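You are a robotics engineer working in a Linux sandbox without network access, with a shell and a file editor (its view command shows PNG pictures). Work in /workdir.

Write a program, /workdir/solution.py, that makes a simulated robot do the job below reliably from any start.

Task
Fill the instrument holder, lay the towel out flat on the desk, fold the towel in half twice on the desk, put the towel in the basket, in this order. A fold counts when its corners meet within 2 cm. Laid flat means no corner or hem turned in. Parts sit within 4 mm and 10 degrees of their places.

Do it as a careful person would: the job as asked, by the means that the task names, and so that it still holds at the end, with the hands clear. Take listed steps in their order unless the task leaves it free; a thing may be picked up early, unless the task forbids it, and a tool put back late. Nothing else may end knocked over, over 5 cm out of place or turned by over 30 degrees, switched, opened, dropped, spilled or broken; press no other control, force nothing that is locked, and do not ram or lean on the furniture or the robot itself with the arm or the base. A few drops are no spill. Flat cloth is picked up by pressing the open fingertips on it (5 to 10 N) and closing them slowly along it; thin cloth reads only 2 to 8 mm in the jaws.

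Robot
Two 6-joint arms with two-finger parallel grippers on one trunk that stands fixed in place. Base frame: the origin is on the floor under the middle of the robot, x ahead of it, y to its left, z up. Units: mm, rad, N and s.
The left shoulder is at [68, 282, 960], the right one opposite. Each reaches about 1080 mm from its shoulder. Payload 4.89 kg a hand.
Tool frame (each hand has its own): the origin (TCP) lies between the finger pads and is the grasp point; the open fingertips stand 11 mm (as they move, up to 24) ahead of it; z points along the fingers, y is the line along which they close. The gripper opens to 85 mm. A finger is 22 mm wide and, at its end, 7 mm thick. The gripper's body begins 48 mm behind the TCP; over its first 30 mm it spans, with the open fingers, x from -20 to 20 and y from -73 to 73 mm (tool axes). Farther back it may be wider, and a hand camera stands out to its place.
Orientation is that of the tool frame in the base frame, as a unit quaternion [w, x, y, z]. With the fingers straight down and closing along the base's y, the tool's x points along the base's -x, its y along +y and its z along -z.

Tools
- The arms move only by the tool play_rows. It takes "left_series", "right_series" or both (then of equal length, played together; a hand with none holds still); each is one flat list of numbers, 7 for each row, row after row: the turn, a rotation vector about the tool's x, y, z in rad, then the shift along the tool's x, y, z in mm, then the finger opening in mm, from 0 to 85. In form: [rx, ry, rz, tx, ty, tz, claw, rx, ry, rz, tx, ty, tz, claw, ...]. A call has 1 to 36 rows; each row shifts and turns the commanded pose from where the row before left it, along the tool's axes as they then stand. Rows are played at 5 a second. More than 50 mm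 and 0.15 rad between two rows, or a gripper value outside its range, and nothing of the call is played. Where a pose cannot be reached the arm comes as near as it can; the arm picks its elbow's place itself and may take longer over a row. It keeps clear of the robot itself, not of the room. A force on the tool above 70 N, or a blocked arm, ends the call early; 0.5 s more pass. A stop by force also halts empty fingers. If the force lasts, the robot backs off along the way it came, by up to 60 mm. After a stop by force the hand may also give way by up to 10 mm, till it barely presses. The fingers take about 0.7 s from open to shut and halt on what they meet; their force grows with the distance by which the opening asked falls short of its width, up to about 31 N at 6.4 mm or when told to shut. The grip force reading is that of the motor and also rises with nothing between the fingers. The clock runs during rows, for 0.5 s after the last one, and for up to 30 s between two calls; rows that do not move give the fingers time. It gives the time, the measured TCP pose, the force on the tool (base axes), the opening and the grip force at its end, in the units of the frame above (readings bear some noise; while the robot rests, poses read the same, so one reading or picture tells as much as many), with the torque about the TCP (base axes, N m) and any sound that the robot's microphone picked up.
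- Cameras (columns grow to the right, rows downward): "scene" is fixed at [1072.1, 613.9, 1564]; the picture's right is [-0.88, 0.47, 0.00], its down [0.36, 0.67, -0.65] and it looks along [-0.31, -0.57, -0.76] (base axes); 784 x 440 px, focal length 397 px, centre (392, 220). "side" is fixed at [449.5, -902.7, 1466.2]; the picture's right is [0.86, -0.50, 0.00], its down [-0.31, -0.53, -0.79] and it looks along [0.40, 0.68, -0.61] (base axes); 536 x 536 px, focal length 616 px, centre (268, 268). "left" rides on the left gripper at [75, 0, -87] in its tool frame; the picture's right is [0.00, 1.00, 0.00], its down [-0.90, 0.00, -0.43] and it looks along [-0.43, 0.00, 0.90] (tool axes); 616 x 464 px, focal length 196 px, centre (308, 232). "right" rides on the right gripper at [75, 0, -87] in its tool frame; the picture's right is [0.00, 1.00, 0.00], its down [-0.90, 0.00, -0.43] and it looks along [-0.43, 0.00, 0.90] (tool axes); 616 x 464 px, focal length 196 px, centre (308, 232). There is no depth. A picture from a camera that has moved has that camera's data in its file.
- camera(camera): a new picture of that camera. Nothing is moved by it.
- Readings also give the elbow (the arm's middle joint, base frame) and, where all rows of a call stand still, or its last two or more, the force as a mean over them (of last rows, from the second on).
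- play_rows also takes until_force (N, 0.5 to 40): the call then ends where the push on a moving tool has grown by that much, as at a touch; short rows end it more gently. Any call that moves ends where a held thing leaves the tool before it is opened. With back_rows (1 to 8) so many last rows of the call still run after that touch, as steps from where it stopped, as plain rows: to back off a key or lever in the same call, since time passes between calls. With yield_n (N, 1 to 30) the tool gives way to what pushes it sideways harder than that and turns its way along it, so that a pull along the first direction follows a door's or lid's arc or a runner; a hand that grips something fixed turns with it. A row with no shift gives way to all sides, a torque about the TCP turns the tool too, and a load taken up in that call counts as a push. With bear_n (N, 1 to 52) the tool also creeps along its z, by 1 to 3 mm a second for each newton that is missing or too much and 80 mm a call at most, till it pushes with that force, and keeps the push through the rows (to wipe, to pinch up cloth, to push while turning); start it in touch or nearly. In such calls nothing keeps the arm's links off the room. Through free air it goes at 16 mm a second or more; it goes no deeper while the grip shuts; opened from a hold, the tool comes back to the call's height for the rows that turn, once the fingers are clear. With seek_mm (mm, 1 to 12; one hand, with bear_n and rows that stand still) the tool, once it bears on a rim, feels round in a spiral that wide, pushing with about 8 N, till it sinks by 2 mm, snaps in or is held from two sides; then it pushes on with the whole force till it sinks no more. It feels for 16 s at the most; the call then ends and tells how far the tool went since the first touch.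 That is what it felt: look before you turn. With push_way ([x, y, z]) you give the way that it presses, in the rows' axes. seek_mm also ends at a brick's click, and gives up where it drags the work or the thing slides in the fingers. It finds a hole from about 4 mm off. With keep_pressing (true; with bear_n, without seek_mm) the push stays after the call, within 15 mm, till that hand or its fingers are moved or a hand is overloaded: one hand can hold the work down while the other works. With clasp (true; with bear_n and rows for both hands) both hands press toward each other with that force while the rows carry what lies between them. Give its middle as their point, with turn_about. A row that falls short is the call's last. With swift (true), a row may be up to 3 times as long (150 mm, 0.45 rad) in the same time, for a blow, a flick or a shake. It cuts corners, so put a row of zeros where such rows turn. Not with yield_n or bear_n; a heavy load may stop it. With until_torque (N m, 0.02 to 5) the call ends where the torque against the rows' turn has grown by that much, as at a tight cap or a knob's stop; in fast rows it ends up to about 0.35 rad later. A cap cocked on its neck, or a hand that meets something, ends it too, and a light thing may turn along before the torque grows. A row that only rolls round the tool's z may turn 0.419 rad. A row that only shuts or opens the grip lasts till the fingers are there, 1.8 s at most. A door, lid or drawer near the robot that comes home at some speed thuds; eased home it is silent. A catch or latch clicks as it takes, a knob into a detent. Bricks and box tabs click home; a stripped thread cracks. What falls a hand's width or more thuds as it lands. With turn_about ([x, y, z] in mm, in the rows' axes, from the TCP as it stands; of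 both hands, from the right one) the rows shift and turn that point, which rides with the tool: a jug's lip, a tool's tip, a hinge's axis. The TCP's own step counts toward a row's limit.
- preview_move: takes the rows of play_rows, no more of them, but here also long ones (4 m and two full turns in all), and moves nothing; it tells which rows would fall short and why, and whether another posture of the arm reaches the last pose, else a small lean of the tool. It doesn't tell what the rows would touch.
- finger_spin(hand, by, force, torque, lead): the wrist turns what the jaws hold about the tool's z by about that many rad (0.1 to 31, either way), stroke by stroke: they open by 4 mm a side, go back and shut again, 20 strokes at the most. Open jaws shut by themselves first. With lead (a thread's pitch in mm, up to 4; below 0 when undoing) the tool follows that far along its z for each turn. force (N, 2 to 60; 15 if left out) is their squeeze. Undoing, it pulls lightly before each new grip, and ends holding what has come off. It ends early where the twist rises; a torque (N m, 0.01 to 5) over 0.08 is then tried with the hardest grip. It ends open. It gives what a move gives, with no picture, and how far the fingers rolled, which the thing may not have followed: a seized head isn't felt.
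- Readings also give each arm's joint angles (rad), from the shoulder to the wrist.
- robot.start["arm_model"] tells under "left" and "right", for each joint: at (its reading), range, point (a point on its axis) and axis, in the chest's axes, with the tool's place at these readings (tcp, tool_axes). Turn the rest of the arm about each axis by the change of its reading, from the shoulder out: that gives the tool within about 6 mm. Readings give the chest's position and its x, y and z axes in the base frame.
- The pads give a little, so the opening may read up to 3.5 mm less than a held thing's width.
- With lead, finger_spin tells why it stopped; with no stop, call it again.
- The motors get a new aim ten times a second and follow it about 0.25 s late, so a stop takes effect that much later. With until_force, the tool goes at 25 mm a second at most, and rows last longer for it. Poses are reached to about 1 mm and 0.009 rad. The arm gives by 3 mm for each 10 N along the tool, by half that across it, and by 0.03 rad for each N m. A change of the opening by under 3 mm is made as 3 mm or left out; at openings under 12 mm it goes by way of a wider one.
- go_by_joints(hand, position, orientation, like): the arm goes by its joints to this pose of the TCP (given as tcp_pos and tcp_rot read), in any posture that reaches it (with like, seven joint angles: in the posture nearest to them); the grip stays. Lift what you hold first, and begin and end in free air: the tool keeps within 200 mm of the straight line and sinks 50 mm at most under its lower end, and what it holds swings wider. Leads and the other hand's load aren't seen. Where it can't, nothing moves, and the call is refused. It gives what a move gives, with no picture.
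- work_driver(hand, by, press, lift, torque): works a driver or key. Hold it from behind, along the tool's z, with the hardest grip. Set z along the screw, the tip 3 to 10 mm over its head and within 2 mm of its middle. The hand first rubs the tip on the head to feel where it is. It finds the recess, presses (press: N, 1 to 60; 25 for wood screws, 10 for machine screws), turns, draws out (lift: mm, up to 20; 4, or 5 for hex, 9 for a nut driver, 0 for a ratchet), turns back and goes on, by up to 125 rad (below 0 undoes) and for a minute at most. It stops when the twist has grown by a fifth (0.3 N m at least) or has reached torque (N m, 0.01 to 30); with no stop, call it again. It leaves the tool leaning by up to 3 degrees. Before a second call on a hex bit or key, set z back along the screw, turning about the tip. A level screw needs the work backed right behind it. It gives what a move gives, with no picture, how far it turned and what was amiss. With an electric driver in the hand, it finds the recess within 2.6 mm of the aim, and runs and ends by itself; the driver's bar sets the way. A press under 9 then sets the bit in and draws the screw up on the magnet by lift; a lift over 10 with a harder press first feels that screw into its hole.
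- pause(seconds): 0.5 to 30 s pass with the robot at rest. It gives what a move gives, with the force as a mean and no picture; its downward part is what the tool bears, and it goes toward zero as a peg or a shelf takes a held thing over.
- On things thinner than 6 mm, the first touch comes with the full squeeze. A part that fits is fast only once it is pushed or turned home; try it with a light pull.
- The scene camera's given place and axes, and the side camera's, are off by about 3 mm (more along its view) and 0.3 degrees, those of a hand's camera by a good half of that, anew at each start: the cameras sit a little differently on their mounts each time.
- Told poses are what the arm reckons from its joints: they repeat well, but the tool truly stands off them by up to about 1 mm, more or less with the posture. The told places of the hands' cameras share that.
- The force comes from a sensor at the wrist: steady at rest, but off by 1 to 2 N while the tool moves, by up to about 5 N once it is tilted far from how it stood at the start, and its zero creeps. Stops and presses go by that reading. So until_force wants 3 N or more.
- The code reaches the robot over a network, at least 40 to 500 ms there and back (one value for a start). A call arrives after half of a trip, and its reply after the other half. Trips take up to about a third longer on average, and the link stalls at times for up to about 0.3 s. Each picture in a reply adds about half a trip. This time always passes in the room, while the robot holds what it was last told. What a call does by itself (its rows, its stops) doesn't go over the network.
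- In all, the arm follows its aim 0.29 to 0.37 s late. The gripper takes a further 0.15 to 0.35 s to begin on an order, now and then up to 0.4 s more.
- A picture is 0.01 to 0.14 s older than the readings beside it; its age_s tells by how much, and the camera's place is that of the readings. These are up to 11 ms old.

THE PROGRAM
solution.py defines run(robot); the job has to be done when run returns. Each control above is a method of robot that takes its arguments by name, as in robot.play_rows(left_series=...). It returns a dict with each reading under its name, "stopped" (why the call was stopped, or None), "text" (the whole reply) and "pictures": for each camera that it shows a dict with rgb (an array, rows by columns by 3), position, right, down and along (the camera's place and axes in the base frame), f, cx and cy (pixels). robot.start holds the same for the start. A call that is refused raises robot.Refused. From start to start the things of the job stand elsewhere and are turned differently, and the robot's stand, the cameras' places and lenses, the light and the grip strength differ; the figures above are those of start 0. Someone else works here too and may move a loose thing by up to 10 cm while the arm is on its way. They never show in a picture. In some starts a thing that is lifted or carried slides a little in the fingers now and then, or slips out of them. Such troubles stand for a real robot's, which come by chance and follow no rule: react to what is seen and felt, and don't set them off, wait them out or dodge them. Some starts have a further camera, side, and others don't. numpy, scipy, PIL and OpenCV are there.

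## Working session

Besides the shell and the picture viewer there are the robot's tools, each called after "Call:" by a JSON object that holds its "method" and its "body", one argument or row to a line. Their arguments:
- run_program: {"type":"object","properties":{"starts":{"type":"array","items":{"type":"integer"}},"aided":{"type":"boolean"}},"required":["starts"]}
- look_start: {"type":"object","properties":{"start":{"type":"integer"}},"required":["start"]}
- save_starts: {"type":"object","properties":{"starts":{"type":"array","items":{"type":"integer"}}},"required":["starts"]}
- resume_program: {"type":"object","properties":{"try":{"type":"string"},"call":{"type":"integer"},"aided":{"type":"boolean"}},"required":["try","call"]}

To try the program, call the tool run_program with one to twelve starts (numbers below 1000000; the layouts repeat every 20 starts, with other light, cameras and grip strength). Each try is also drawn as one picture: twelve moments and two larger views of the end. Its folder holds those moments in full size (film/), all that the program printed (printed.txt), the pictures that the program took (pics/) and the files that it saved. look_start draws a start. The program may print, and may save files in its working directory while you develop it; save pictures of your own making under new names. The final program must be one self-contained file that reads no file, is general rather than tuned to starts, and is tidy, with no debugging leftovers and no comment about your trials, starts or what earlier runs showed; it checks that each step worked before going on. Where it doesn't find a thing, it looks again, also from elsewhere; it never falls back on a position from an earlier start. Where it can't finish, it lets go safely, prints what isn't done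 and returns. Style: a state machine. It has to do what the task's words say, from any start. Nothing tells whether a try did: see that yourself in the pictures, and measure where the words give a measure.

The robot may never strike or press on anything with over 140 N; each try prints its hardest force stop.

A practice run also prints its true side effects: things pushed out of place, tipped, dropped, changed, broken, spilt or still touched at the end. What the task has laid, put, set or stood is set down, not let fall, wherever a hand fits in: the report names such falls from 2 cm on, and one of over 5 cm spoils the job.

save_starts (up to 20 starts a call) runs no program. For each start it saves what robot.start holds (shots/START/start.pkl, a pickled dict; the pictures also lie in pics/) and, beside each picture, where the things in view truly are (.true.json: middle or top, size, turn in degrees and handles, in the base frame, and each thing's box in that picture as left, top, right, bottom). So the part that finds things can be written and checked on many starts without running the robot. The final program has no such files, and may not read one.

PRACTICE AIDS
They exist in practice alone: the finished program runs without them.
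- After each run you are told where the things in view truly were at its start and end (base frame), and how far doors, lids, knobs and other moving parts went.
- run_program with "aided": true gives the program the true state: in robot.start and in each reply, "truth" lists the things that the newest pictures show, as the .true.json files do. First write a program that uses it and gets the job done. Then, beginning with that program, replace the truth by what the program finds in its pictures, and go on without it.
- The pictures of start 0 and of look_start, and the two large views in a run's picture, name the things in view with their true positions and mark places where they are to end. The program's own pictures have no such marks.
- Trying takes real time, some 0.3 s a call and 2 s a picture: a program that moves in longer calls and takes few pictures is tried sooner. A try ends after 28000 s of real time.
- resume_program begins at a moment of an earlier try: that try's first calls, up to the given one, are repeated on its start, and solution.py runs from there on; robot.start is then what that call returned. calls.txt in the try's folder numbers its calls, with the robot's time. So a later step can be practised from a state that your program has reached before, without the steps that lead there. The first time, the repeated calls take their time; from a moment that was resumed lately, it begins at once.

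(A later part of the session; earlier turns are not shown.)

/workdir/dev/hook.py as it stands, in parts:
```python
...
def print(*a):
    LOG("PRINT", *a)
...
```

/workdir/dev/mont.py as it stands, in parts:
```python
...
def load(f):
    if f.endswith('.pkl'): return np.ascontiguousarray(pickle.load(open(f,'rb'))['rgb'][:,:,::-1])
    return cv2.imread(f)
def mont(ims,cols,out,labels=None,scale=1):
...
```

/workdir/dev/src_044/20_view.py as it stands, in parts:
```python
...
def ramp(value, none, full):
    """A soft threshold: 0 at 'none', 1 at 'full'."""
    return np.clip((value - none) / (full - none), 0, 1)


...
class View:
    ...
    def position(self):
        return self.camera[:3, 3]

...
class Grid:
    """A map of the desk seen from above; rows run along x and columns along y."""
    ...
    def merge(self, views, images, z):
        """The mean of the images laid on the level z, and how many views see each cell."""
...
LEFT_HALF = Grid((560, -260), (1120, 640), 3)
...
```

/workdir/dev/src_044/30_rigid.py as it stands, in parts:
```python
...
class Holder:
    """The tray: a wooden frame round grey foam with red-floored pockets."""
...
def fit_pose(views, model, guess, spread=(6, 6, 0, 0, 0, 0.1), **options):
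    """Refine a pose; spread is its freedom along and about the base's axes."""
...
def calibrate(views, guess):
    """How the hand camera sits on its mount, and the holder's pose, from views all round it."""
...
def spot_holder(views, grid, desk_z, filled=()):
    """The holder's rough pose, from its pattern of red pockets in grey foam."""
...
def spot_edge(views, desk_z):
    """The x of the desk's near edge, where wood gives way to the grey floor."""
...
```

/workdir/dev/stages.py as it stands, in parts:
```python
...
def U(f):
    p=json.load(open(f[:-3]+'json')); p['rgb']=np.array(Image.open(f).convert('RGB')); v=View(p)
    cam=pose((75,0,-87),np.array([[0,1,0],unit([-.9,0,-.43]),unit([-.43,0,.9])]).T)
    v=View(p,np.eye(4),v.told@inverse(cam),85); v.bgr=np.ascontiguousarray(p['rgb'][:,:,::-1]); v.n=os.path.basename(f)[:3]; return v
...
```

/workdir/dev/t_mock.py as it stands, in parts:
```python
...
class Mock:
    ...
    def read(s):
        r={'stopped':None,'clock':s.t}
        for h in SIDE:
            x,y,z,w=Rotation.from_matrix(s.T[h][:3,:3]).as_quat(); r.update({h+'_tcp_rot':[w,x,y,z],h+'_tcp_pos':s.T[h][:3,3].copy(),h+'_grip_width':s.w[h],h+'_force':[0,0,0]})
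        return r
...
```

```bash
cd /workdir; cat src/00_head.py src/40_robot.py src/45_desk.py src/20_view.py; cat dev/stages.py; nproc
```

```text
"""Fill the instrument holder, spread the towel, fold it twice and put it in the basket.

The job is a state machine (class Job, at the end).  Every state looks first, acts, and
checks the outcome by camera, jaw width or force before it names the next state.
Units are mm, rad and N; a pose is a 4 x 4 matrix in the base frame.
"""
import itertools

import cv2
import numpy as np
from scipy import ndimage
from scipy.spatial import ConvexHull
from scipy.spatial.transform import Rotation

SIDE = {"left": 1, "right": -1}
OTHER = {"left": "right", "right": "left"}
UP = np.array([0.0, 0.0, 1.0])
OPEN = 85.0


class Setback(Exception):
    """A step did not work; the state machine lets go, looks again and retries."""
# ------------------------------------------------------------------------- the controls

class Rig:
    """The robot's controls, in terms of poses in the base frame."""

    def __init__(self, robot):
        self.robot, self.reading = robot, robot.start
        self.arms = {hand: Arm(robot.start, hand) for hand in SIDE}
        self.claw = {hand: OPEN for hand in SIDE}        # the opening that the next rows ask for
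        self.mount = {hand: np.eye(4) for hand in SIDE}  # how each camera sits off its told pose
        self.eye = {}
        self.space = Space([])                           # the things that moves must keep off

    def tool(self, hand):
        w, x, y, z = self.reading[hand + "_tcp_rot"]
        return pose(self.reading[hand + "_tcp_pos"], Rotation.from_quat([x, y, z, w]).as_matrix())

    def where(self, hand):
        return self.tool(hand)[:3, 3]

    def width(self, hand):
        return self.reading[hand + "_grip_width"]

    def holds(self, hand):
        return self.claw[hand] == 0 and self.width(hand) > 1.8

    def force(self, hand):  #DBG
        return np.array(self.reading.get(hand + "_mean force", self.reading[hand + "_force"]))  #DBG

    def room(self, hand, goals):
        """The least distance of the hand and its wrist, at these poses, from the things to keep off."""
        points, arm = hand_points(self.claw[hand]), self.arms[hand]
        return min(self.space.room(np.vstack([apply(goal, points) for goal in goals])),
                   self.space.room(np.vstack([arm.wrist_joints(goal)[0] for goal in goals]), 85) - 60)

    def play(self, paths, **options):
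        """Play equally long lists of (pose, opening); returns why they stopped early, if they did."""
        for first in range(0, len(next(iter(paths.values()))), 36):
            series = {}
            for hand, path in paths.items():
                last, rows = self.tool(hand), []
                for goal, opening in path[first:first + 36]:
                    step = inverse(last) @ goal
                    rows += [*rotvec(step), *step[:3, 3], opening]
                    last, self.claw[hand] = goal, opening
                series[hand + "_series"] = [float(value) for value in rows]
            self.reading = self.robot.play_rows(**series, **options)
            if self.reading["stopped"]:
                return self.reading["stopped"]
        return None

    def leg(self, start, goal, step, swing):
        """Poses, row by row, on straight lines; where the reach runs out the fingers swing outward."""
        rows = 1
        for _ in range(8):
            paths = {hand: [self.arms[hand].leaned(blend(start[hand], goal[hand], (row + 1) / rows), 3)
                            for row in range(rows)] for hand in start}
            steps = [inverse(a) @ b for hand, path in paths.items()
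                     for a, b in zip([start[hand]] + path, path)]
            size = max(max(np.linalg.norm(one[:3, 3]) / step, np.linalg.norm(rotvec(one)) / swing)
                       for one in steps)
            if size <= 1:
                return paths
            rows = int(rows * size) + 1
            if rows > 150:
                break
        raise Setback("a place is out of reach")

    def move(self, *stations, step=45.0, swing=0.14, still=0, **options):
        """Go through stations, each of which gives a pose for one or both hands."""
        last = {hand: self.tool(hand) for station in stations for hand in station}
        paths = {hand: [] for hand in last}
        for station in stations:
            for hand, poses in self.leg(last, {**last, **station}, step, swing).items():
                paths[hand] += [(goal, self.claw[hand]) for goal in poses]
                last[hand] = poses[-1]
        for hand, path in paths.items():
            if self.room(hand, [goal for goal, _ in path]) < min(self.room(hand, [self.tool(hand)]), 0) - 8:
                raise Setback("the way of the %s hand is not free" % hand)
        stopped = self.play({hand: path + path[-1:] * still for hand, path in paths.items()}, **options)
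        if stopped and ("until_force" not in options or "left the tool" in stopped):
            raise Setback("a move ended early: " + stopped)
        return stopped

    def route(self, hand, goal, height):
        """Up, over and down to the goal; the wrist turns the way that stays within its range."""
        a, b = (at_height(end, max(height, end[2, 3])) for end in (self.tool(hand), goal))
        middle = blend(a, b, 0.5)
        rolls = [self.arms[hand].posture(station)[1] for station in (a, middle, b)]
        if abs(wrap(rolls[1] - (rolls[0] + rolls[2]) / 2)) > np.pi / 2:
            middle = pose(middle[:3, 3], turn(UP * np.pi) @ middle[:3, :3])
        return [a, middle, b, goal]

    def travel(self, goals, height, still=1):
        routes = [self.route(hand, goal, height) for hand, goal in goals.items()]
        self.move(*(dict(zip(goals, poses)) for poses in zip(*routes)), still=still)

    def go(self, hand, *poses, **options):
        return self.move(*({hand: goal} for goal in poses), **options)

    def jaws(self, hands, opening, rows=1, still=0, **options):
        """Work the fingers of these hands, over so many rows, while the arms stand."""
        paths = {}
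        for hand in hands:
            openings = np.r_[np.linspace(self.width(hand), opening, rows + 1)[1:], [opening] * still]
            paths[hand] = [(self.tool(hand), value) for value in openings.clip(0, OPEN)]
        return self.play(paths, **options)

    def rest(self, seconds=0.5):
        self.reading = self.robot.pause(seconds=seconds)

    def look(self, hand):
        """A picture from this hand's camera, placed by the tool's told pose."""
        picture, tool = dict(self.robot.camera(camera=hand)["pictures"][hand]), self.tool(hand)
        eye = self.eye.setdefault(hand, apply(inverse(tool), picture["position"]))
        picture["position"] = apply(tool, eye)
        return View(picture, self.mount[hand], tool, self.width(hand))
# ------------------------------------------------------------ what is known of the desk

class Desk:
    """The desk and the places of the things on it, as last seen."""

    def __init__(self, rig):
        self.rig = rig
        self.z = 740.0  # any desk's usual height, until this one has been felt
        self.edge = self.holder = self.basket = None
        self.loose = []      # the parts outside their pockets
        self.heap = []       # the crumpled towel, as a thing
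        self.filled = set()  # numbers of the pockets that hold their part

    def things(self, but=()):
        """Corner points of the convex pieces of all that stands on the desk."""
        placed = [(part.kind.shape, part.place) for part in self.loose]
        placed += [(Holder.kinds[number].shape, Holder.seat(self.holder, number)) for number in self.filled]
        placed += [(Holder.shape, self.holder), (Basket.walls, self.basket)]
        return [apply(place, piece) for shape, place in placed
                if place is not None and all(place is not other for other in but) for piece in shape.pieces]

    def free_spot(self, near):
        """A place with room all round, well within the left hand's reach."""
        spots = Grid((self.edge + 90, -50), (self.edge + 250, 450), 15).xy.reshape(-1, 2)
        room = np.min([outside(spots, hull_of(thing)) for thing in self.things() + self.heap], 0)
        return spots[(np.minimum(room, 100) - 0.05 * dist(spots, near)).argmax()]

    def sweep(self, attempt=0):
        """Pictures from high above the left half of the desk; each attempt sees it from elsewhere."""
        x, z, yaw = ((800, 1000, 0.0), (780, 1060, -0.6), (820, 1030, 0.6))[attempt % 3]
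        views = []
        for y in sorted((420, 200, -20), reverse=bool(self.rig.where("left")[1] > 200)):
            self.rig.claw["left"] = OPEN
            self.rig.travel({"left": pose((x, y, z), pointing(yaw))}, self.z + 180)
            views.append(self.rig.look("left"))
        return views

    def circle_holder(self, yaws):
        """Close pictures of the holder from these sides."""
        rig, views = self.rig, []
        rig.claw["left"] = OPEN
        for yaw in yaws:
            above = at(self.holder[:2, 3] + 35 * towards(yaw) - (35, 0), self.z + 160)
            rig.travel({"left": rig.arms["left"].leaned(pose(above, pointing(yaw)))}, self.z + 160)
            views.append(rig.look("left"))
        return views

    def find_holder(self, views, spread=(6, 6, 0, 0, 0, 0.1)):
        """Update the holder's pose; search the whole desk if it is not where it was."""
        model = Holder(self.filled)
        agreement = 0
        if self.holder is not None:
            place, agreement = fit_pose(views, model, self.holder, spread)
        if agreement < 0.5:
            guess = spot_holder(views, LEFT_HALF, self.z, self.filled)
            place, agreement = fit_pose(views, model, guess, spread)
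        LOG("holder", place[:3, 3], np.degrees(heading(place[:, 0])), agreement)  #DBG
        if agreement < 0.4:
            raise Setback("the holder is not in view")
        self.holder = place

    def find_basket(self, views):
        place, agreement = spot_basket(views, RIGHT_HALF, self.z)
        LOG("basket", place[:3, 3], np.degrees(heading(place[:, 0])), agreement)  #DBG
        if agreement < 0.4:
            raise Setback("the basket is not in view")
        self.basket = place

    def find_parts(self, views, strays=False):
        """Update the loose parts, and the bulk of the towel, which they are to be carried clear of."""
        self.loose = spot_parts(views, LEFT_HALF, self.holder, self.filled, strays)
        red = LEFT_HALF.colour(views, "towel", self.z + 20) > 0.8
        red &= outside(LEFT_HALF.xy, footprint(self.holder, box_outline(*Holder.size))) > 0
        bulk = LEFT_HALF.xy[ndimage.binary_erosion(red, iterations=6)]
        self.heap = [at(bulk, self.z + 55)] if len(bulk) > 100 else []

    def feel_height(self, views):
        """Touch a bare spot of the desk with the shut fingers."""
        rig = self.rig
        bare = ndimage.binary_closing(LEFT_HALF.colour(views, "desk", self.z) > 0.8, iterations=1)
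        for thing in self.things():
            bare &= outside(LEFT_HALF.xy, hull_of(thing)) > 10
        room = np.minimum(ndimage.distance_transform_edt(bare) * LEFT_HALF.step, 70)
        room[dist(LEFT_HALF.xy, rig.arms["left"].base) > 870] = 0
        spot = LEFT_HALF.xy.reshape(-1, 2)[(room - 0.02 * dist(LEFT_HALF.xy, self.holder[:3, 3])).argmax()]
        space, hand, spot = Space(self.things()), hand_points(0), at(spot, self.z + fingertip(0))
        goal = max((pose(spot, pointing(yaw)) for yaw in (0, 0.8, -0.8, 1.6, -1.6)),
                   key=lambda option: space.room(apply(option, hand)))
        rig.claw["left"] = 0.0
        rig.travel({"left": shifted(goal, 30 * UP)}, self.z + 180)
        if not rig.go("left", shifted(goal, -20 * UP), step=3, until_force=4):
            raise Setback("the desk was not felt")
        rig.rest()
        z = rig.where("left")[2] - fingertip(0)
        LOG("touch", spot, "seen z", self.z, "felt", z, rig.force("left"))  #DBG
        rig.go("left", at_height(goal, self.z + 160))
        if abs(z - self.z) > 15:
            raise Setback("something other than the desk was felt")
        self.z, self.holder = z, at_height(self.holder, z)

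    def survey(self, attempt):
        """State: find the holder and the desk's height, and how the left camera sits on its mount."""
        rig = self.rig
        views = self.sweep(attempt)
        self.find_holder(views, (6, 6, 10, 0, 0, 0.1))
        self.z = self.holder[2, 3]
        self.find_parts(views)
        self.feel_height(views)
        near = self.circle_holder((1.5, 0, -1.5, -2.6))
        mount, holder, agreement = calibrate(views[1:2] + near, self.holder)
        LOG("calibrated", mount[:3, 3], holder[:3, 3], agreement)  #DBG
        if agreement < 0.7:
            raise Setback("the pictures of the holder do not agree")
        rig.mount["left"], self.holder = mount, holder
        for view in views:
            view.camera = view.told @ mount
        self.edge = spot_edge(views, self.z)
        self.find_parts(views)
        LOG("edge", self.edge)  #DBG
        return "pick part"
# ---------------------------------------------------------------------------- pictures

def ramp(value, none, full):
    """A soft threshold: 0 at 'none', 1 at 'full'."""
    return np.clip((value - none) / (full - none), 0, 1)


def sample(image, pixels):
    """The image's values at these (column, row) places; 0 outside it."""
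    grid = np.asarray(pixels, np.float32)
    flat = np.clip(grid.reshape(len(grid), -1, 2), -1e4, 1e4)
    values = cv2.remap(image, flat[..., 0], flat[..., 1], cv2.INTER_LINEAR)
    return values.reshape(grid.shape[:-1] + image.shape[2:])


def line_ways(image, faint, clear):
    """The direction of the image's edges as two images, the cosine and sine of twice its angle."""
    slope = np.atleast_3d(cv2.Sobel(image, -1, 1, 0) + 1j * cv2.Sobel(image, -1, 0, 1)) / 8
    square = (slope ** 2).mean(-1)
    square *= ramp(np.sqrt(abs(square)), faint, clear) / (abs(square) + 1e-9)
    return np.float32([square.real, square.imag])


class View:
    """One picture with its camera.  'free' marks the pixels that the own hand does not hide."""

    def __init__(self, picture, mount=np.eye(4), tool=None, opening=OPEN):
        axes = np.array([picture[name] for name in ("right", "down", "along")], float).T
        self.told = pose(picture["position"], turn(rotvec(axes)))
        self.camera = self.told @ mount
        self.tool, self.colours = tool, {}
        self.focal = picture["f"]
        self.centre = np.array([picture["cx"], picture["cy"]]) - 0.5
        self.rgb = cv2.GaussianBlur(np.asarray(picture["rgb"], np.float32), (0, 0), 0.8)
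        self.free = np.ones(self.rgb.shape[:2], np.float32)
        if tool is not None:
            for piece in gripper_pieces(opening):
                self.free *= 1 - self.shadow(apply(tool, piece), grow=5)
        red, green, blue = np.moveaxis(np.log(self.rgb + 8), -1, 0)
        tones = np.dstack([green, red - green, blue - green])
        wood = (self.free > 0) & (abs(tones[..., 1] - 0.3) < 0.22) & (tones[..., 2] < -0.2)
        desk = np.median(tones[wood], 0) if wood.sum() > 2000 else (4.7, 0.26, -0.45)
        # Brightness, redness and blueness against the desk's wood, which cancels colour casts.
        self.light, self.red, self.blue = np.moveaxis(tones - np.float32(desk), -1, 0).copy()

    @property
    def position(self):
        return self.camera[:3, 3]

    def pixels(self, seen):
        """Pixels of points given in the camera's frame."""
        return self.centre + self.focal * seen[..., :2] / np.maximum(seen[..., 2:], 1.0)

    def project(self, points):
        return self.pixels(apply(inverse(self.camera), points))

    def rays(self, pixels):
        return unit(at((np.asarray(pixels) - self.centre) / self.focal, 1.0)) @ self.camera[:3, :3].T

    def on_plane(self, pixels, z):
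        rays = self.rays(pixels)
        return self.position + rays * (z - self.position[2]) / np.minimum(rays[..., 2:], -1e-3)

    def shadow(self, points, grow=0):
        """Mask of the pixels that a convex thing with these corners covers."""
        mask = np.zeros(self.rgb.shape[:2], np.float32)
        hull = cv2.convexHull(np.clip(self.project(points), -3e3, 3e3).round().astype(np.int32))
        cv2.fillConvexPoly(mask, hull, 1.0)
        if grow:
            cv2.polylines(mask, [hull], True, 1.0, 2 * grow)
        return mask

    def colour(self, name):
        """How well each pixel agrees with a material, from 0 to 1."""
        if name not in self.colours:
            self.colours[name] = np.float32(self.match(name))
        return self.colours[name]

    def match(self, name):
        light, red, blue = self.light, self.red, self.blue
        if name == "red":
            return ramp(red, 0.05, 0.25) * ramp(blue, 0.15, 0.32)
        if name == "towel":  # red with a pale sheen; 0.5 lies midway on a blurred border
            tint = (red + 0.6 * blue) * ramp(blue, 0.0, 0.15)
            border = np.maximum(0.42 * cv2.dilate(tint, np.ones((7, 7))), 0.17)
            return np.maximum(ramp(tint, 0, 2 * border), cv2.erode(tint, np.ones((5, 5))) > 0.17)
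        if name == "green":
            return ramp(red, -0.38, -0.55)
        if name == "brass":
            return ramp(blue, -0.3, -0.6) * ramp(red, -0.3, -0.15)
        if name == "wood":
            return ramp(blue, 0.25, 0.13) * ramp(red, -0.35, -0.22)
        if name == "pale wood":
            return ramp(light, 0.08, 0.28) * self.colour("wood")
        if name == "desk":
            return ramp(abs(red), 0.24, 0.14) * ramp(abs(blue), 0.3, 0.2)
        grey = ramp(abs(red + 0.28), 0.2, 0.1) * ramp(blue, 0.14, 0.27)
        if name == "dark":
            return grey * ramp(light, 0.15, -0.25)
        if name == "white":
            return grey * ramp(light, -0.25, 0.1)
        return grey


class Grid:
    """A map of the desk seen from above; rows run along x and columns along y."""

    def __init__(self, low, high, step):
        self.low, self.step = np.array(low[:2], float), step
        axes = [np.arange(a, b, step) for a, b in zip(low[:2], high[:2])]
        self.xy = np.stack(np.meshgrid(*axes, indexing="ij"), -1)

    @classmethod
    def around(cls, centre, radius, step):
        return cls(np.asarray(centre)[:2] - radius, np.asarray(centre)[:2] + radius, step)

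    def merge(self, views, images, z):
        """The mean of the images laid on the level z, and how many views see each cell."""
        total = count = 0
        for view, image in zip(views, images):
            pixels = view.project(at(self.xy, z))
            free = sample(view.free, pixels)
            total, count = total + free * sample(np.float32(image), pixels), count + free
        return total / np.maximum(count, 0.5), count

    def colour(self, views, name, z):
        return self.merge(views, [view.colour(name) for view in views], z)[0]

    def lines(self, views, z):
        """The direction of the edges that the pictures agree on at the level z."""
        total = count = 0
        for view in views:
            pixels = view.project(at(self.xy, z))
            free = cv2.erode(sample(view.free, pixels), np.ones((3, 3)))
            total = total + free * line_ways(np.log(sample(view.rgb, pixels) + 20), 0.02, 0.07)
            count = count + free
        return total / np.maximum(count, 0.5)


LEFT_HALF = Grid((560, -260), (1120, 640), 3)
RIGHT_HALF = Grid((520, -780), (1150, 0), 4)
"""stages.py dirs: flat / fold 1 / fold 2 / basket from the right camera of unaided tries"""
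exec(open('/workdir/dev/lib.py').read())
from PIL import Image
def U(f):
    p=json.load(open(f[:-3]+'json')); p['rgb']=np.array(Image.open(f).convert('RGB')); v=View(p)
    cam=pose((75,0,-87),np.array([[0,1,0],unit([-.9,0,-.43]),unit([-.43,0,.9])]).T)
    v=View(p,np.eye(4),v.told@inverse(cam),85); v.bgr=np.ascontiguousarray(p['rgb'][:,:,::-1]); v.n=os.path.basename(f)[:3]; return v
def top(v,b,step,z):
    g=Grid(b[:2],b[2:],step); im=np.ascontiguousarray(sample(v.bgr,v.project(at(g.xy,z)))[::-1,::-1]); return np.uint8(255*(im/255)**0.75)
if __name__=='__main__':
  ims=[];lab=[]
  for d in sys.argv[1:]:
    vs=[]
    for f in sorted(glob.glob(d+'/pics/*_right.png'))[1:]:
        v=U(f)
        try: c=Cloth(v,745)
        except Setback: continue
        v.c=c; v.a=c.area/450/298
        if v.position[2]>1050 and c.sure.mean()>.9: vs.append(v)
    flat=[i for i,v in enumerate(vs) if v.a>.93 and v.position[0]>700 and v.c.quad()[0][:,0].min()>586][-1]
    one=next(i for i in range(flat,len(vs)) if vs[i].a<.65); two=next(i for i in range(one,len(vs)) if vs[i].a<.36)
    out=[]
    for i,z,r in ((flat,744,250),(one,747,210),(two,753,170),(-1,757,170)):
        v=vs[i]; c=Cloth(v,z); m=c.middle; w=r*.8
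        im=top(v,(m[0]-r,m[1]-w,m[0]+r,m[1]+w),r/125,z); ims.append(cv2.resize(im,(200,250))); lab.append(d[-3:]+' '+v.n)
        out.append('%dx%d'%tuple(np.sort(cv2.minAreaRect(np.float32(c.outline))[1])))
    q=Cloth(vs[flat],744).quad(); print(d[-3:],*out,'missing',q[1].round(),'stray %.0f'%q[2],'min x %.0f'%q[0][:,0].min())
  mont(ims,8,'/workdir/v/a.png',lab)
2
```

```bash
cd /workdir; cat src/10_geometry.py | sed -n 1,110p; cat dev/lib.py; cat dev/build.py; cat dev/e28.py; cat dev/e27.py; ls dev
```

```text
# ---------------------------------------------------------------------------- geometry

def unit(v):
    v = np.asarray(v, float)
    return v / np.maximum(np.linalg.norm(v, axis=-1, keepdims=True), 1e-9)


def dist(a, b):
    """Distance seen from above."""
    return np.linalg.norm(np.asarray(a)[..., :2] - np.asarray(b)[..., :2], axis=-1)


def wrap(angle):
    return (angle + np.pi) % (2 * np.pi) - np.pi


def heading(v):
    return np.arctan2(v[1], v[0])


def towards(angle):
    return np.array([np.cos(angle), np.sin(angle)])


def across(v):
    """The vector(s) turned by a quarter turn to the left."""
    v = np.asarray(v)
    return np.stack([-v[..., 1], v[..., 0]], -1)


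def at(xy, z):
    """The point(s) xy at height z."""
    xy = np.asarray(xy, float)[..., :2]
    return np.concatenate([xy, np.broadcast_to(z, xy.shape[:-1])[..., None]], -1)


def turn(rotvec):
    return Rotation.from_rotvec(rotvec).as_matrix()


def rotvec(matrix):
    return Rotation.from_matrix(matrix[:3, :3]).as_rotvec()


def pose(position=(0, 0, 0), rotation=np.eye(3)):
    matrix = np.eye(4)
    matrix[:3, :3], matrix[:3, 3] = rotation[:3, :3], position
    return matrix


def upright(xy, z, yaw):
    return pose(at(xy, z), turn(UP * yaw))


def nudge(six):
    """The pose of a small shift (first three numbers) and turn (last three)."""
    return pose(six[:3], turn(six[3:]))


def shifted(matrix, by):
    return pose(matrix[:3, 3] + by, matrix)


def at_height(matrix, z):
    return pose(at(matrix[:3, 3], z), matrix)


def inverse(matrix):
    return pose(-matrix[:3, :3].T @ matrix[:3, 3], matrix[:3, :3].T)


def apply(matrix, points):
    return np.asarray(points, float) @ matrix[:3, :3].T + matrix[:3, 3]


def blend(a, b, share):
    """The pose that lies this share of the way from a to b."""
    return pose(a[:3, 3] + share * (b[:3, 3] - a[:3, 3]),
                a[:3, :3] @ turn(share * rotvec(inverse(a) @ b)))


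def pointing(yaw, lean=0.0, lean_to=None):
    """Fingers down, the camera looking along yaw, the fingertips swung out towards lean_to."""
    way = towards(yaw if lean_to is None else lean_to)
    return turn(-lean * at(across(way), 0.0)) @ turn(UP * yaw) @ np.diag([-1.0, 1.0, -1.0])


def box_outline(length, width):
    return np.array([[1, 1], [-1, 1], [-1, -1], [1, -1]]) * [length / 2, width / 2]


def circle(radius, count=40):
    return radius * towards(np.linspace(0, 2 * np.pi, count, endpoint=False)).T


def footprint(place, outline):
    return apply(place, at(outline, 0.0))[:, :2]


def hull_of(points):
    """The anticlockwise convex outline of the points, seen from above."""
    points = np.asarray(points)[:, :2]
    return points[ConvexHull(points).vertices]


def outside(points, polygon):
    """How far each point lies outside a convex anticlockwise polygon (negative: inside)."""
    normals = -across(unit(np.roll(polygon, -1, 0) - polygon))
    return (np.asarray(points)[..., :2] @ normals.T - (polygon * normals).sum(1)).max(-1)

import sys,glob,pickle,time,json,os
sys.path.insert(0,'/workdir/dev')
from mont import mont,load
LOG=print; ERR=lambda *a:None
for _f in sorted(glob.glob('/workdir/src/*.py')): exec(compile(open(_f).read(),_f,'exec'))
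np.set_printoptions(precision=2,suppress=True,linewidth=170)
def P(f): return pickle.load(open(f,'rb'))
def V(f,mount=None):
    p=P(f); h=p['cam']
    if mount is None: mount=p.get('mount',np.eye(4))
    if h in SIDE:
        s=p['state']; w,x,y,z=s[h+'_tcp_rot']
        if 'mount' not in p: p['position']=np.array(s[h+'_tcp_pos'])+Rotation.from_quat([x,y,z,w]).apply([75,0,-87.1])
        v=View(p,mount,pose(s[h+'_tcp_pos'],Rotation.from_quat([x,y,z,w]).as_matrix()),s[h+'_grip_width'])
    else: v=View(p)
    v.p=p; v.truth=p.get('truth') or []; v.bgr=np.ascontiguousarray(p['rgb'][:,:,::-1]); v.file=f; return v
def tpose(t): return upright(t['centre'],t['foot_top_z'][0],np.radians(t['yaw']))
def tr(v,n): return [t for t in v.truth if t['name']==n]
def draw(v,model,T,k=3,half=70,col=(255,0,255),c=None):
    pts,_=model.edges(apply(inverse(T),v.position)); uv=v.project(apply(T,pts))
    c=np.clip(uv.mean(0) if c is None else c,half,np.array(v.bgr.shape[1::-1])-half).astype(int)
    im=cv2.resize(v.bgr[c[1]-half:c[1]+half,c[0]-half:c[0]+half],None,fx=k,fy=k,interpolation=cv2.INTER_CUBIC)
    for q in (uv-c+half+.5)*k-.5: cv2.circle(im,tuple(int(x) for x in q.round()),0 if k<3 else 1,col,-1)
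    return im
Grid.cells=lambda self,xy:((np.asarray(xy)[..., :2] - self.low) / self.step)[..., ::-1]
import sys,glob,pickle,re
"""build.py final | build.py tail.py"""
src='\n\n'.join(open(f).read() for f in sorted(glob.glob('/workdir/src/*.py')))
if sys.argv[1]=='final':
    src=''.join(l for l in src.splitlines(True) if '#DBG' not in l)
else:
    am=pickle.load(open('/workdir/shots/0/start.pkl','rb'))['arm_model']
    src+=open('/workdir/dev/hook.py').read()+'ARM_MODEL = %r\n'%(am,)
    for f in sys.argv[1:]: src+=open(f).read() if f.endswith('.py') else f+'\n'
compile(src,'s','exec'); open('/workdir/solution.py','w').write(src); print(len(src.splitlines()),'lines')
def setup(robot):
    SPY.append(Spy(robot)); job = Job(SPY[0]); self, rig, desk = job.towel, job.rig, job.desk
    SPY[0].camera(camera="scene"); t = SPY[0].truth["instrument holder"][0]; b = [b for b in SPY[0].truth["basket"] if "centre" in b][0]
    desk.edge, desk.holder, desk.basket = 592.0, upright(t["centre"], 740, np.radians(t["yaw"])), upright(b["centre"], 740, 0)
    self.bounds = (footprint(desk.basket, box_outline(*Basket.size))[:, 1].max(), footprint(desk.holder, box_outline(*Holder.size))[:, 1].min())
    self.lane, rig.space = min(np.mean(self.bounds), -90), Space(desk.things())
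    return job, self, rig, desk
def closeups(self, xy, views=((0, 0), (0.6, 0.3))):
    rig = self.rig; rig.claw["right"] = OPEN
    for lean, to in views:
        rig.travel({"right": self.tip("right", np.add(xy, (0, 15)), 32, lean=lean, lean_to=to)}, 0); rig.look("right"); LOG("CLOSE", SPY[0].n, *xy)
def run(robot):
    try: EXP(*setup(robot))
    except Exception: print(traceback.format_exc()[-700:])
def run(robot):
    SPY.append(Spy(robot)); job = Job(SPY[0]); self, rig, desk = job.towel, job.rig, job.desk
    rig.claw["right"] = 0.0; self.layers = 4; desk.basket = upright(BASKET, 740, 0); length, width = self.size(); inset = 36
    free, side = length - self.overhangs[4], width / 2 - inset
    def over(x, y, height, lean=0.0, turned=0.0):
        return self.tip("right", apply(desk.basket, (x, y, 0)), Basket.floor + height, np.pi / 2 + turned, lean, 0.0)
    def see(): rig.look("right"); rig.robot.camera(camera="scene")
    try:
        first, *legs = WAY(free, side)
        rig.go("right", over(*first), step=25, still=3)
        for leg in legs:
            rig.go("right", *(over(*one) for one in leg), step=15, still=2); see()
        self.release(["right"], *LEAVE)
        rig.claw["right"] = OPEN
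        rig.travel({"right": self.tip("right", desk.basket[:2, 3] + (0, 60), 220)}, 0); rig.look("right")
        for x in (-110, 110):
            rig.travel({"right": self.tip("right", desk.basket[:2, 3] + (x, 120), 50, lean=0.6, lean_to=-np.pi / 2)}, 0); rig.look("right")
    except Exception: print(traceback.format_exc()[-700:])
BASKET = (790, -470)
LEAVE = (34, (15, 0, 70))
base0.py
bk.py
build.py
cal.pkl
common.py
crop.py
e1.py
e2.py
e26.py
e27.py
e28.py
e3.py
e4.py
e5.py
e6.py
ed.py
fin.py
fk.py
fo.py
geo.py
hb.py
hook.py
idx.py
kn.py
kn2.py
lay.py
lib.py
mont.py
pics.py
pics2.py
pin.py
raw.py
res.py
seq.py
solution_026.py
solution_033.py
solution_044.py
sq.py
src_018
src_020
src_022
src_023
src_025
src_026
src_033
src_044
st.sh
stages.py
sub.py
t.py
t1.py
t2.py
t_aim.py
t_bell.py
t_blk.py
t_box.py
t_cal.py
t_carry.py
t_cloth.py
t_col.py
t_dim.py
t_f2.py
t_inhand2.py
t_lay.py
t_mock.py
t_parts.py
t_plan.py
t_reach.py
t_room.py
t_seam.py
x.py
```

```bash
cd /workdir; python3 dev/stages.py runs/044_start24[0-8] runs/044_start250 runs/044_start256
```

```text
240 300x465 231x305 150x235 151x235 missing [1. 1. 2. 1.] stray 6 min x 597
241 297x476 231x303 149x235 152x235 missing [1. 0. 2. 2.] stray 13 min x 595
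242 297x463 226x304 145x236 153x234 missing [1. 2. 2. 1.] stray 9 min x 595
243 298x464 230x304 150x238 150x235 missing [1. 2. 5. 1.] stray 9 min x 588
244 301x471 232x307 154x234 153x236 missing [0. 2. 5. 2.] stray 11 min x 586
245 296x460 227x300 146x234 149x229 missing [0. 1. 1. 2.] stray 8 min x 592
246 300x468 229x307 149x237 151x235 missing [0. 3. 1. 1.] stray 9 min x 592
247 294x458 225x301 144x236 149x231 missing [1. 1. 2. 2.] stray 7 min x 599
248 298x463 229x301 149x234 150x233 missing [1. 2. 3. 1.] stray 12 min x 599
250 297x464 229x301 149x234 149x232 missing [0. 2. 5. 0.] stray 9 min x 593
256 294x455 226x302 144x235 150x231 missing [1. 2. 2. 1.] stray 4 min x 601
```

View /workdir/v/a.png

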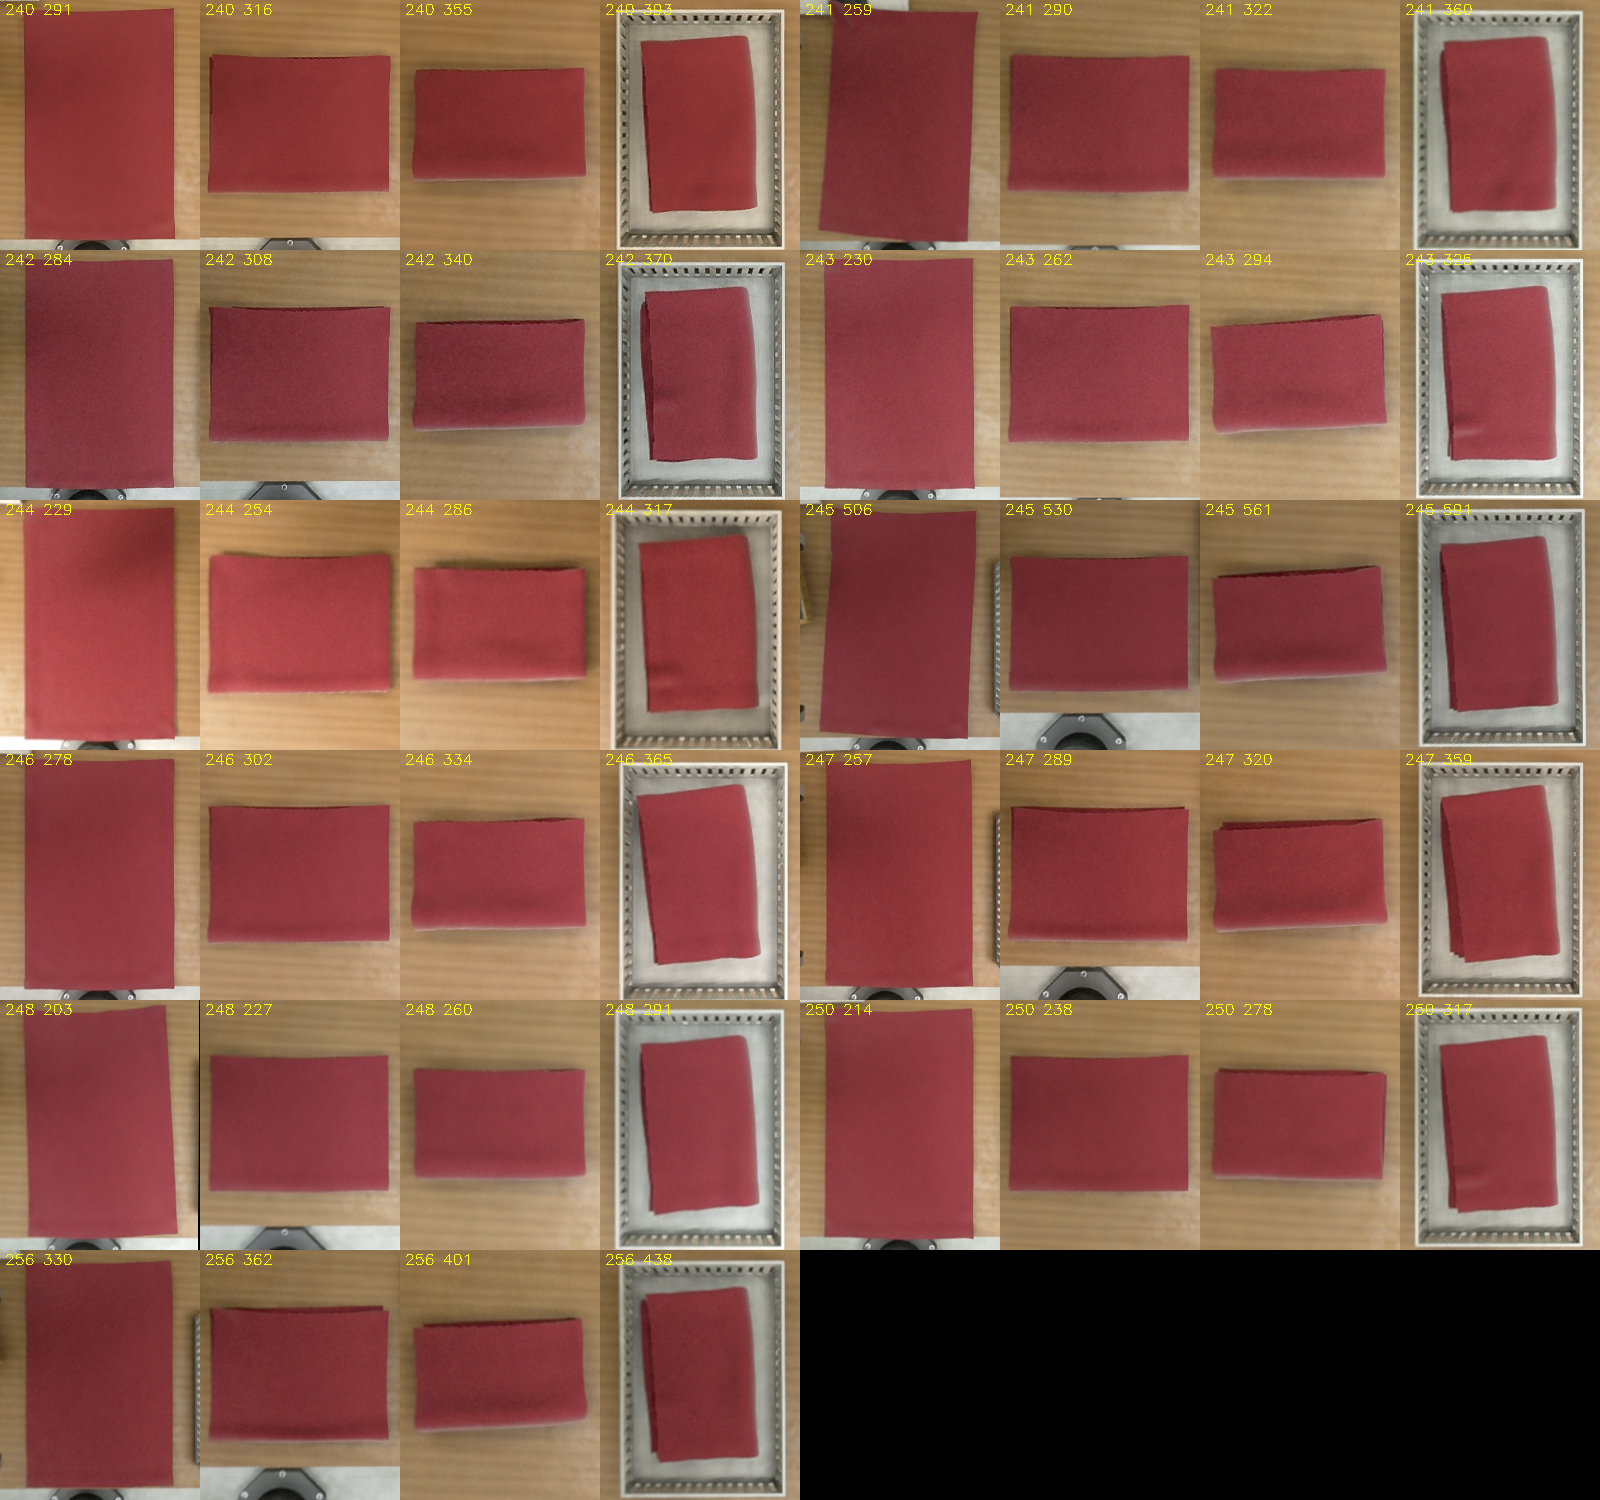

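```bash
cd /workdir; ls runs/044_start247; cat dev/res.py; cat dev/kn.py; python3 - <<'E'
import json,glob
t=json.load(open(glob.glob('/workdir/shots/0/pics/*scene*.true.json')[0]))
print([ (x['name']) for x in (t if isinstance(t,list) else t['things'])])
E
cat runs/044_start247/*.txt | grep -v "play_rows\|camera\|pause" | cut -c1-900 | head -40
```

```text
calls.txt
film
film.png
pics
printed.txt
solution.py
exec(open('/workdir/dev/lib.py').read())
d=sys.argv[1] if sys.argv[1:] else sorted(glob.glob("/workdir/runs/*_start*"))[-1]; ims=[];lab=[]
L=[l.strip()[:170].replace('.0,',',') for l in open(d+'/log.txt') if '_right (' in l or 'PRINT' in l or 'Error' in l or 'Setback' in l]; print(*L[-5:-2],sep='\n')
for f in sorted(glob.glob(d+'/s*scene.pkl')):
    v=V(f); c=v.project(np.array([[870.,-450,800]]))[0].astype(int); c=np.maximum(c,60)
    ims.append(cv2.resize(v.bgr[c[1]-55:c[1]+55,c[0]-66:c[0]+66],(264,220),interpolation=cv2.INTER_CUBIC)); lab.append(f[-14:-10])
fs=sorted(glob.glob(d+'/s*right.pkl'))
for f in fs[-4:-2]:
    v=V(f); g=Grid((620,-600),(970,-300),1.2); im=np.ascontiguousarray(sample(v.bgr,v.project(at(g.xy,755))).transpose(1,0,2)[::-1])
    ims.append(cv2.resize(im,(264,220))); lab.append(f[-14:-10])
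for f in fs[-2:]:
    v=V(f); x,y=v.position[:2]; g=Grid((x-66,y-115),(x+66,y-5),.5); im=np.ascontiguousarray(sample(v.bgr,v.project(at(g.xy,755))).transpose(1,0,2)[::-1])
    im=cv2.resize(im,(264,220)); cv2.line(im,(10,210),(50,210),(255,255,255),2); ims.append(im); lab.append(f[-14:-10])
mont([np.uint8(255*(i/255)**.65) for i in ims],5 if len(ims)<11 else 6,'/workdir/v/a.png',lab)
exec(open('/workdir/dev/lib.py').read())
d=sys.argv[1] if sys.argv[1:] else sorted(glob.glob("/workdir/runs/*_start*"))[-1]; ims=[];lab=[]
for l in open(d+'/log.txt'):
    if l.startswith('CLOSE'):
        _,n,x,y,*z=l.split(); z=float(z[0]) if z else 748; v=V(d+'/s%03d_right.pkl'%int(n)); c=v.project(np.array([[float(x),float(y),z]]))[0].astype(int); c=np.clip(c,80,(536,384))
        ims.append(np.uint8(255*(cv2.resize(v.bgr[c[1]-80:c[1]+80,c[0]-80:c[0]+80],(400,400),interpolation=cv2.INTER_CUBIC)/255)**.6)); lab.append(n)
        print(n,[t['own_corners'] for t in tr(v,'towel')])
    elif not l.startswith('  #'): print(l.strip()[:200])
mont(ims,4,'/workdir/v/a.png',lab)
['instrument holder', 'tone block', 'cowbell', 'pitch pipe', 'hand bell', 'tube shaker', 'tube shaker', 'towel', 'desk', 'basket', 'basket']
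place part: a move ended early: stopped in row 6 (left hand): the held thing left the tool; the commanded pose is now the measured one
Done: the holder is filled and the folded towel lies in the basket.
```

```bash
cd /workdir; python3 - <<'E'
import json,glob,pickle
for s in sorted(glob.glob('/workdir/shots/*'),key=lambda s:int(s.split('/')[-1]))[:22]:
    t=json.load(open(glob.glob(s+'/pics/*scene*.true.json')[0]))
    t=t if isinstance(t,list) else t['things']
    print(s.split('/')[-1],[ {k:v for k,v in x.items() if k not in('name','box')} for x in t if x['name']=='desk'])
E
cat > dev/t3.py <<'E'
__name__='x'; exec(open('/workdir/dev/stages.py').read())
LOG=lambda *a:None
num=lambda f:int(os.path.basename(f).split('_')[0])
for d in sys.argv[1:]:
    fs=sorted((f for f in glob.glob(d+'/pics/*left.png') if num(f)),key=num)
    vs=[U(f) for f in fs[:7]]
    guess=spot_holder(vs[:3],LEFT_HALF,740); H,_=fit_pose(vs[:3],Holder(),guess)
    mount,H,ag=calibrate(vs[1:2]+vs[3:7],H)
    for v in vs: v.camera=v.told@mount
    e=spot_edge(vs[:3],740)
    fr=sorted((f for f in glob.glob(d+'/pics/*right.png') if num(f)),key=num)
    if len(fr)<4: continue
    e1=spot_edge([U(fr[2])],740)
    o=[]
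    for f in fr[3:]:
        p=json.load(open(f[:-3]+'json'))['position']
        if p[0]<610 and p[2]>1080:
            try:o.append(spot_edge([U(f)],740))
            except Setback: o.append(0)
    print(d[-3:],'left %.1f right %.1f'%(e,e1),'square',np.round(o,1))
E
python3 dev/t3.py runs/044_start2*
```

```text
0 [{'top': [940.0, -100.0, 740.0], 'size': [1290.0, 690.0], 'yaw': -90.0}]
1 [{'top': [940.0, -100.0, 740.0], 'size': [1290.0, 690.0], 'yaw': -90.0}]
2 [{'top': [940.0, -100.0, 740.0], 'size': [1290.0, 690.0], 'yaw': -90.0}]
3 [{'top': [940.0, -100.0, 740.0], 'size': [1290.0, 690.0], 'yaw': -90.0}]
4 [{'top': [940.0, -50.0, 740.0], 'size': [1290.0, 690.0], 'yaw': -90.0}]
5 [{'top': [940.0, -100.0, 740.0], 'size': [1290.0, 690.0], 'yaw': -90.0}]
6 [{'top': [940.0, -50.0, 740.0], 'size': [1290.0, 690.0], 'yaw': -90.0}]
7 [{'top': [940.0, -100.0, 740.0], 'size': [1290.0, 690.0], 'yaw': -90.0}]
8 [{'top': [940.0, -100.0, 740.0], 'size': [1290.0, 690.0], 'yaw': -90.0}]
9 [{'top': [940.0, -100.0, 740.0], 'size': [1290.0, 690.0], 'yaw': -90.0}]
10 [{'top': [940.0, -50.0, 740.0], 'size': [1290.0, 690.0], 'yaw': -90.0}]
11 [{'top': [940.0, -100.0, 740.0], 'size': [1290.0, 690.0], 'yaw': -90.0}]
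12 [{'top': [940.0, -100.0, 740.0], 'size': [1290.0, 690.0], 'yaw': -90.0}]
13 [{'top': [940.0, -100.0, 740.0], 'size': [1290.0, 690.0], 'yaw': -90.0}]
14 [{'top': [940.0, -100.0, 740.0], 'size': [1290.0, 690.0], 'yaw': -90.0}]
15 [{'top': [940.0, -100.0, 740.0], 'size': [1290.0, 690.0], 'yaw': -90.0}]
16 [{'top': [940.0, -100.0, 740.0], 'size': [1290.0, 690.0], 'yaw': -90.0}]
17 [{'top': [940.0, -100.0, 740.0], 'size': [1290.0, 690.0], 'yaw': -90.0}]
18 [{'top': [940.0, -100.0, 740.0], 'size': [1290.0, 690.0], 'yaw': -90.0}]
19 [{'top': [940.0, -100.0, 740.0], 'size': [1290.0, 690.0], 'yaw': -90.0}]
240 left 592.3 right 592.6 square [591.7 591.6 591.9 591.3 591.6 591.6 591.8 591.2 591.2 591.8 591.5 591.7 592. ]
241 left 591.8 right 593.3 square [592.1 591.6 591.8 592.2 592.4 591.3 591.8 592.1 591.9 592.4]
242 left 591.2 right 593.6 square [591.  590.8 590.1 590.2 591.  591.1 590.5 590.8 590.6 590.5]
243 left 592.9 right 588.5 square [587.  587.    0.  587.2 587.1 586.8 587.4 586.7 587.1 587.2 587.4]
244 left 593.6 right 589.3 square [588.5   0.  589.6 589.6   0.  588.5 588.5 589.3 588.5 588.4 588.3]
245 left 593.4 right 591.7 square [589.6 589.3 589.  589.3 589.4 589.  589.1 589.1]
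246 left 591.0 right 594.7 square [593.8 592.9   0.    0.  593.5 593.6 592.8 593.3 593.6 593.6]
247 left 592.8 right 595.2 square [590.8   0.    0.  590.2   0.  590.6 591.4 591.2 590.2 591.1 591.3 591.1 590.9]
248 left 592.9 right 593.6 square [591.8 592.  592.5 592.4 591.9 592.2 592.6 592.6]
250 left 593.7 right 592.4 square [590.5 590.7 590.  590.3 590.3 590.4 590.6 589.8 590.1 590.2 590.1 590.2]
256 left 592.7 right 596.8 square [593.  593.1 593.2 593.  593.4 593.7 592.8 592.8 593.2 593.4 592.8 592.8 592.6 593. ]
```

```bash
cd /workdir; cat > dev/t4.py <<'E'
__name__='x'; exec(open('/workdir/dev/stages.py').read())
LOG=lambda *a:None
num=lambda f:int(os.path.basename(f).split('_')[0])
def rise(views,desk_z=740):
    y = np.mean([view.position[1] for view in views])
    grid = Grid((400, y - 300), (800, y + 250), 1.0)
    wood, count = grid.merge(views, [ramp(view.blue, 0.34, 0.04) for view in views], desk_z)
    r=np.percentile((wood[8:] - wood[:-8]) * (count[:-8] > 0.9), 80, axis=1)
    return r.max(),wood
ims=[];lab=[]
for d in sys.argv[1:]:
    fr=sorted((f for f in glob.glob(d+'/pics/*right.png') if num(f)),key=num)
    if len(fr)<4: continue
    o=[rise([U(fr[2])])[0]]; shown=False
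    for f in fr[3:]:
        p=json.load(open(f[:-3]+'json'))['position']
        if p[0]<610 and p[2]>1080:
            v=U(f); r,w=rise([v]); o.append(r)
            if r<.4 and not shown and len(ims)<12:
                shown=True; ims+=[cv2.resize(U(fr[2]).bgr,(400,300)),cv2.resize(v.bgr,(400,300)),cv2.resize(np.uint8(255*np.dstack([w]*3)),(400,300))]; lab+=[d[-3:]]*3
    print(d[-3:],np.round(o,2))
mont(ims,3,'/workdir/v/a.png',lab)
E
python3 dev/t4.py runs/044_start2*
```

```text
240 [0.78 0.99 0.5  0.49 0.6  0.43 0.99 0.98 0.63 0.63 1.   1.   0.99 0.97]
241 [0.71 0.94 0.54 0.49 0.94 0.94 0.63 0.95 0.95 0.94 0.95]
242 [0.79 0.98 0.42 0.46 0.46 0.98 0.97 0.6  0.95 0.94 0.96]
243 [0.72 0.91 0.56 0.37 0.44 0.42 0.94 0.93 0.71 0.93 0.93 0.88]
244 [0.67 0.87 0.34 0.43 0.4  0.4  0.87 0.86 0.67 0.88 0.85 0.86]
245 [0.71 0.87 0.44 0.94 0.95 0.64 0.96 0.94 0.92]
246 [0.65 0.93 0.54 0.07 0.37 0.94 0.93 0.69 0.94 0.92 0.88]
247 [0.76 0.64 0.39 0.4  0.49 0.4  0.42 0.97 0.96 0.61 0.97 0.98 0.98 0.98]
248 [0.78 0.56 0.48 0.91 0.92 0.61 0.93 0.91 0.87]
250 [0.79 0.96 0.46 0.5  0.5  0.97 0.96 0.64 0.65 0.98 0.95 0.95 0.95]
256 [0.68 0.93 0.46 0.45 0.51 0.45 0.43 0.9  0.93 0.62 0.61 0.93 0.89 0.89 0.86]
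```

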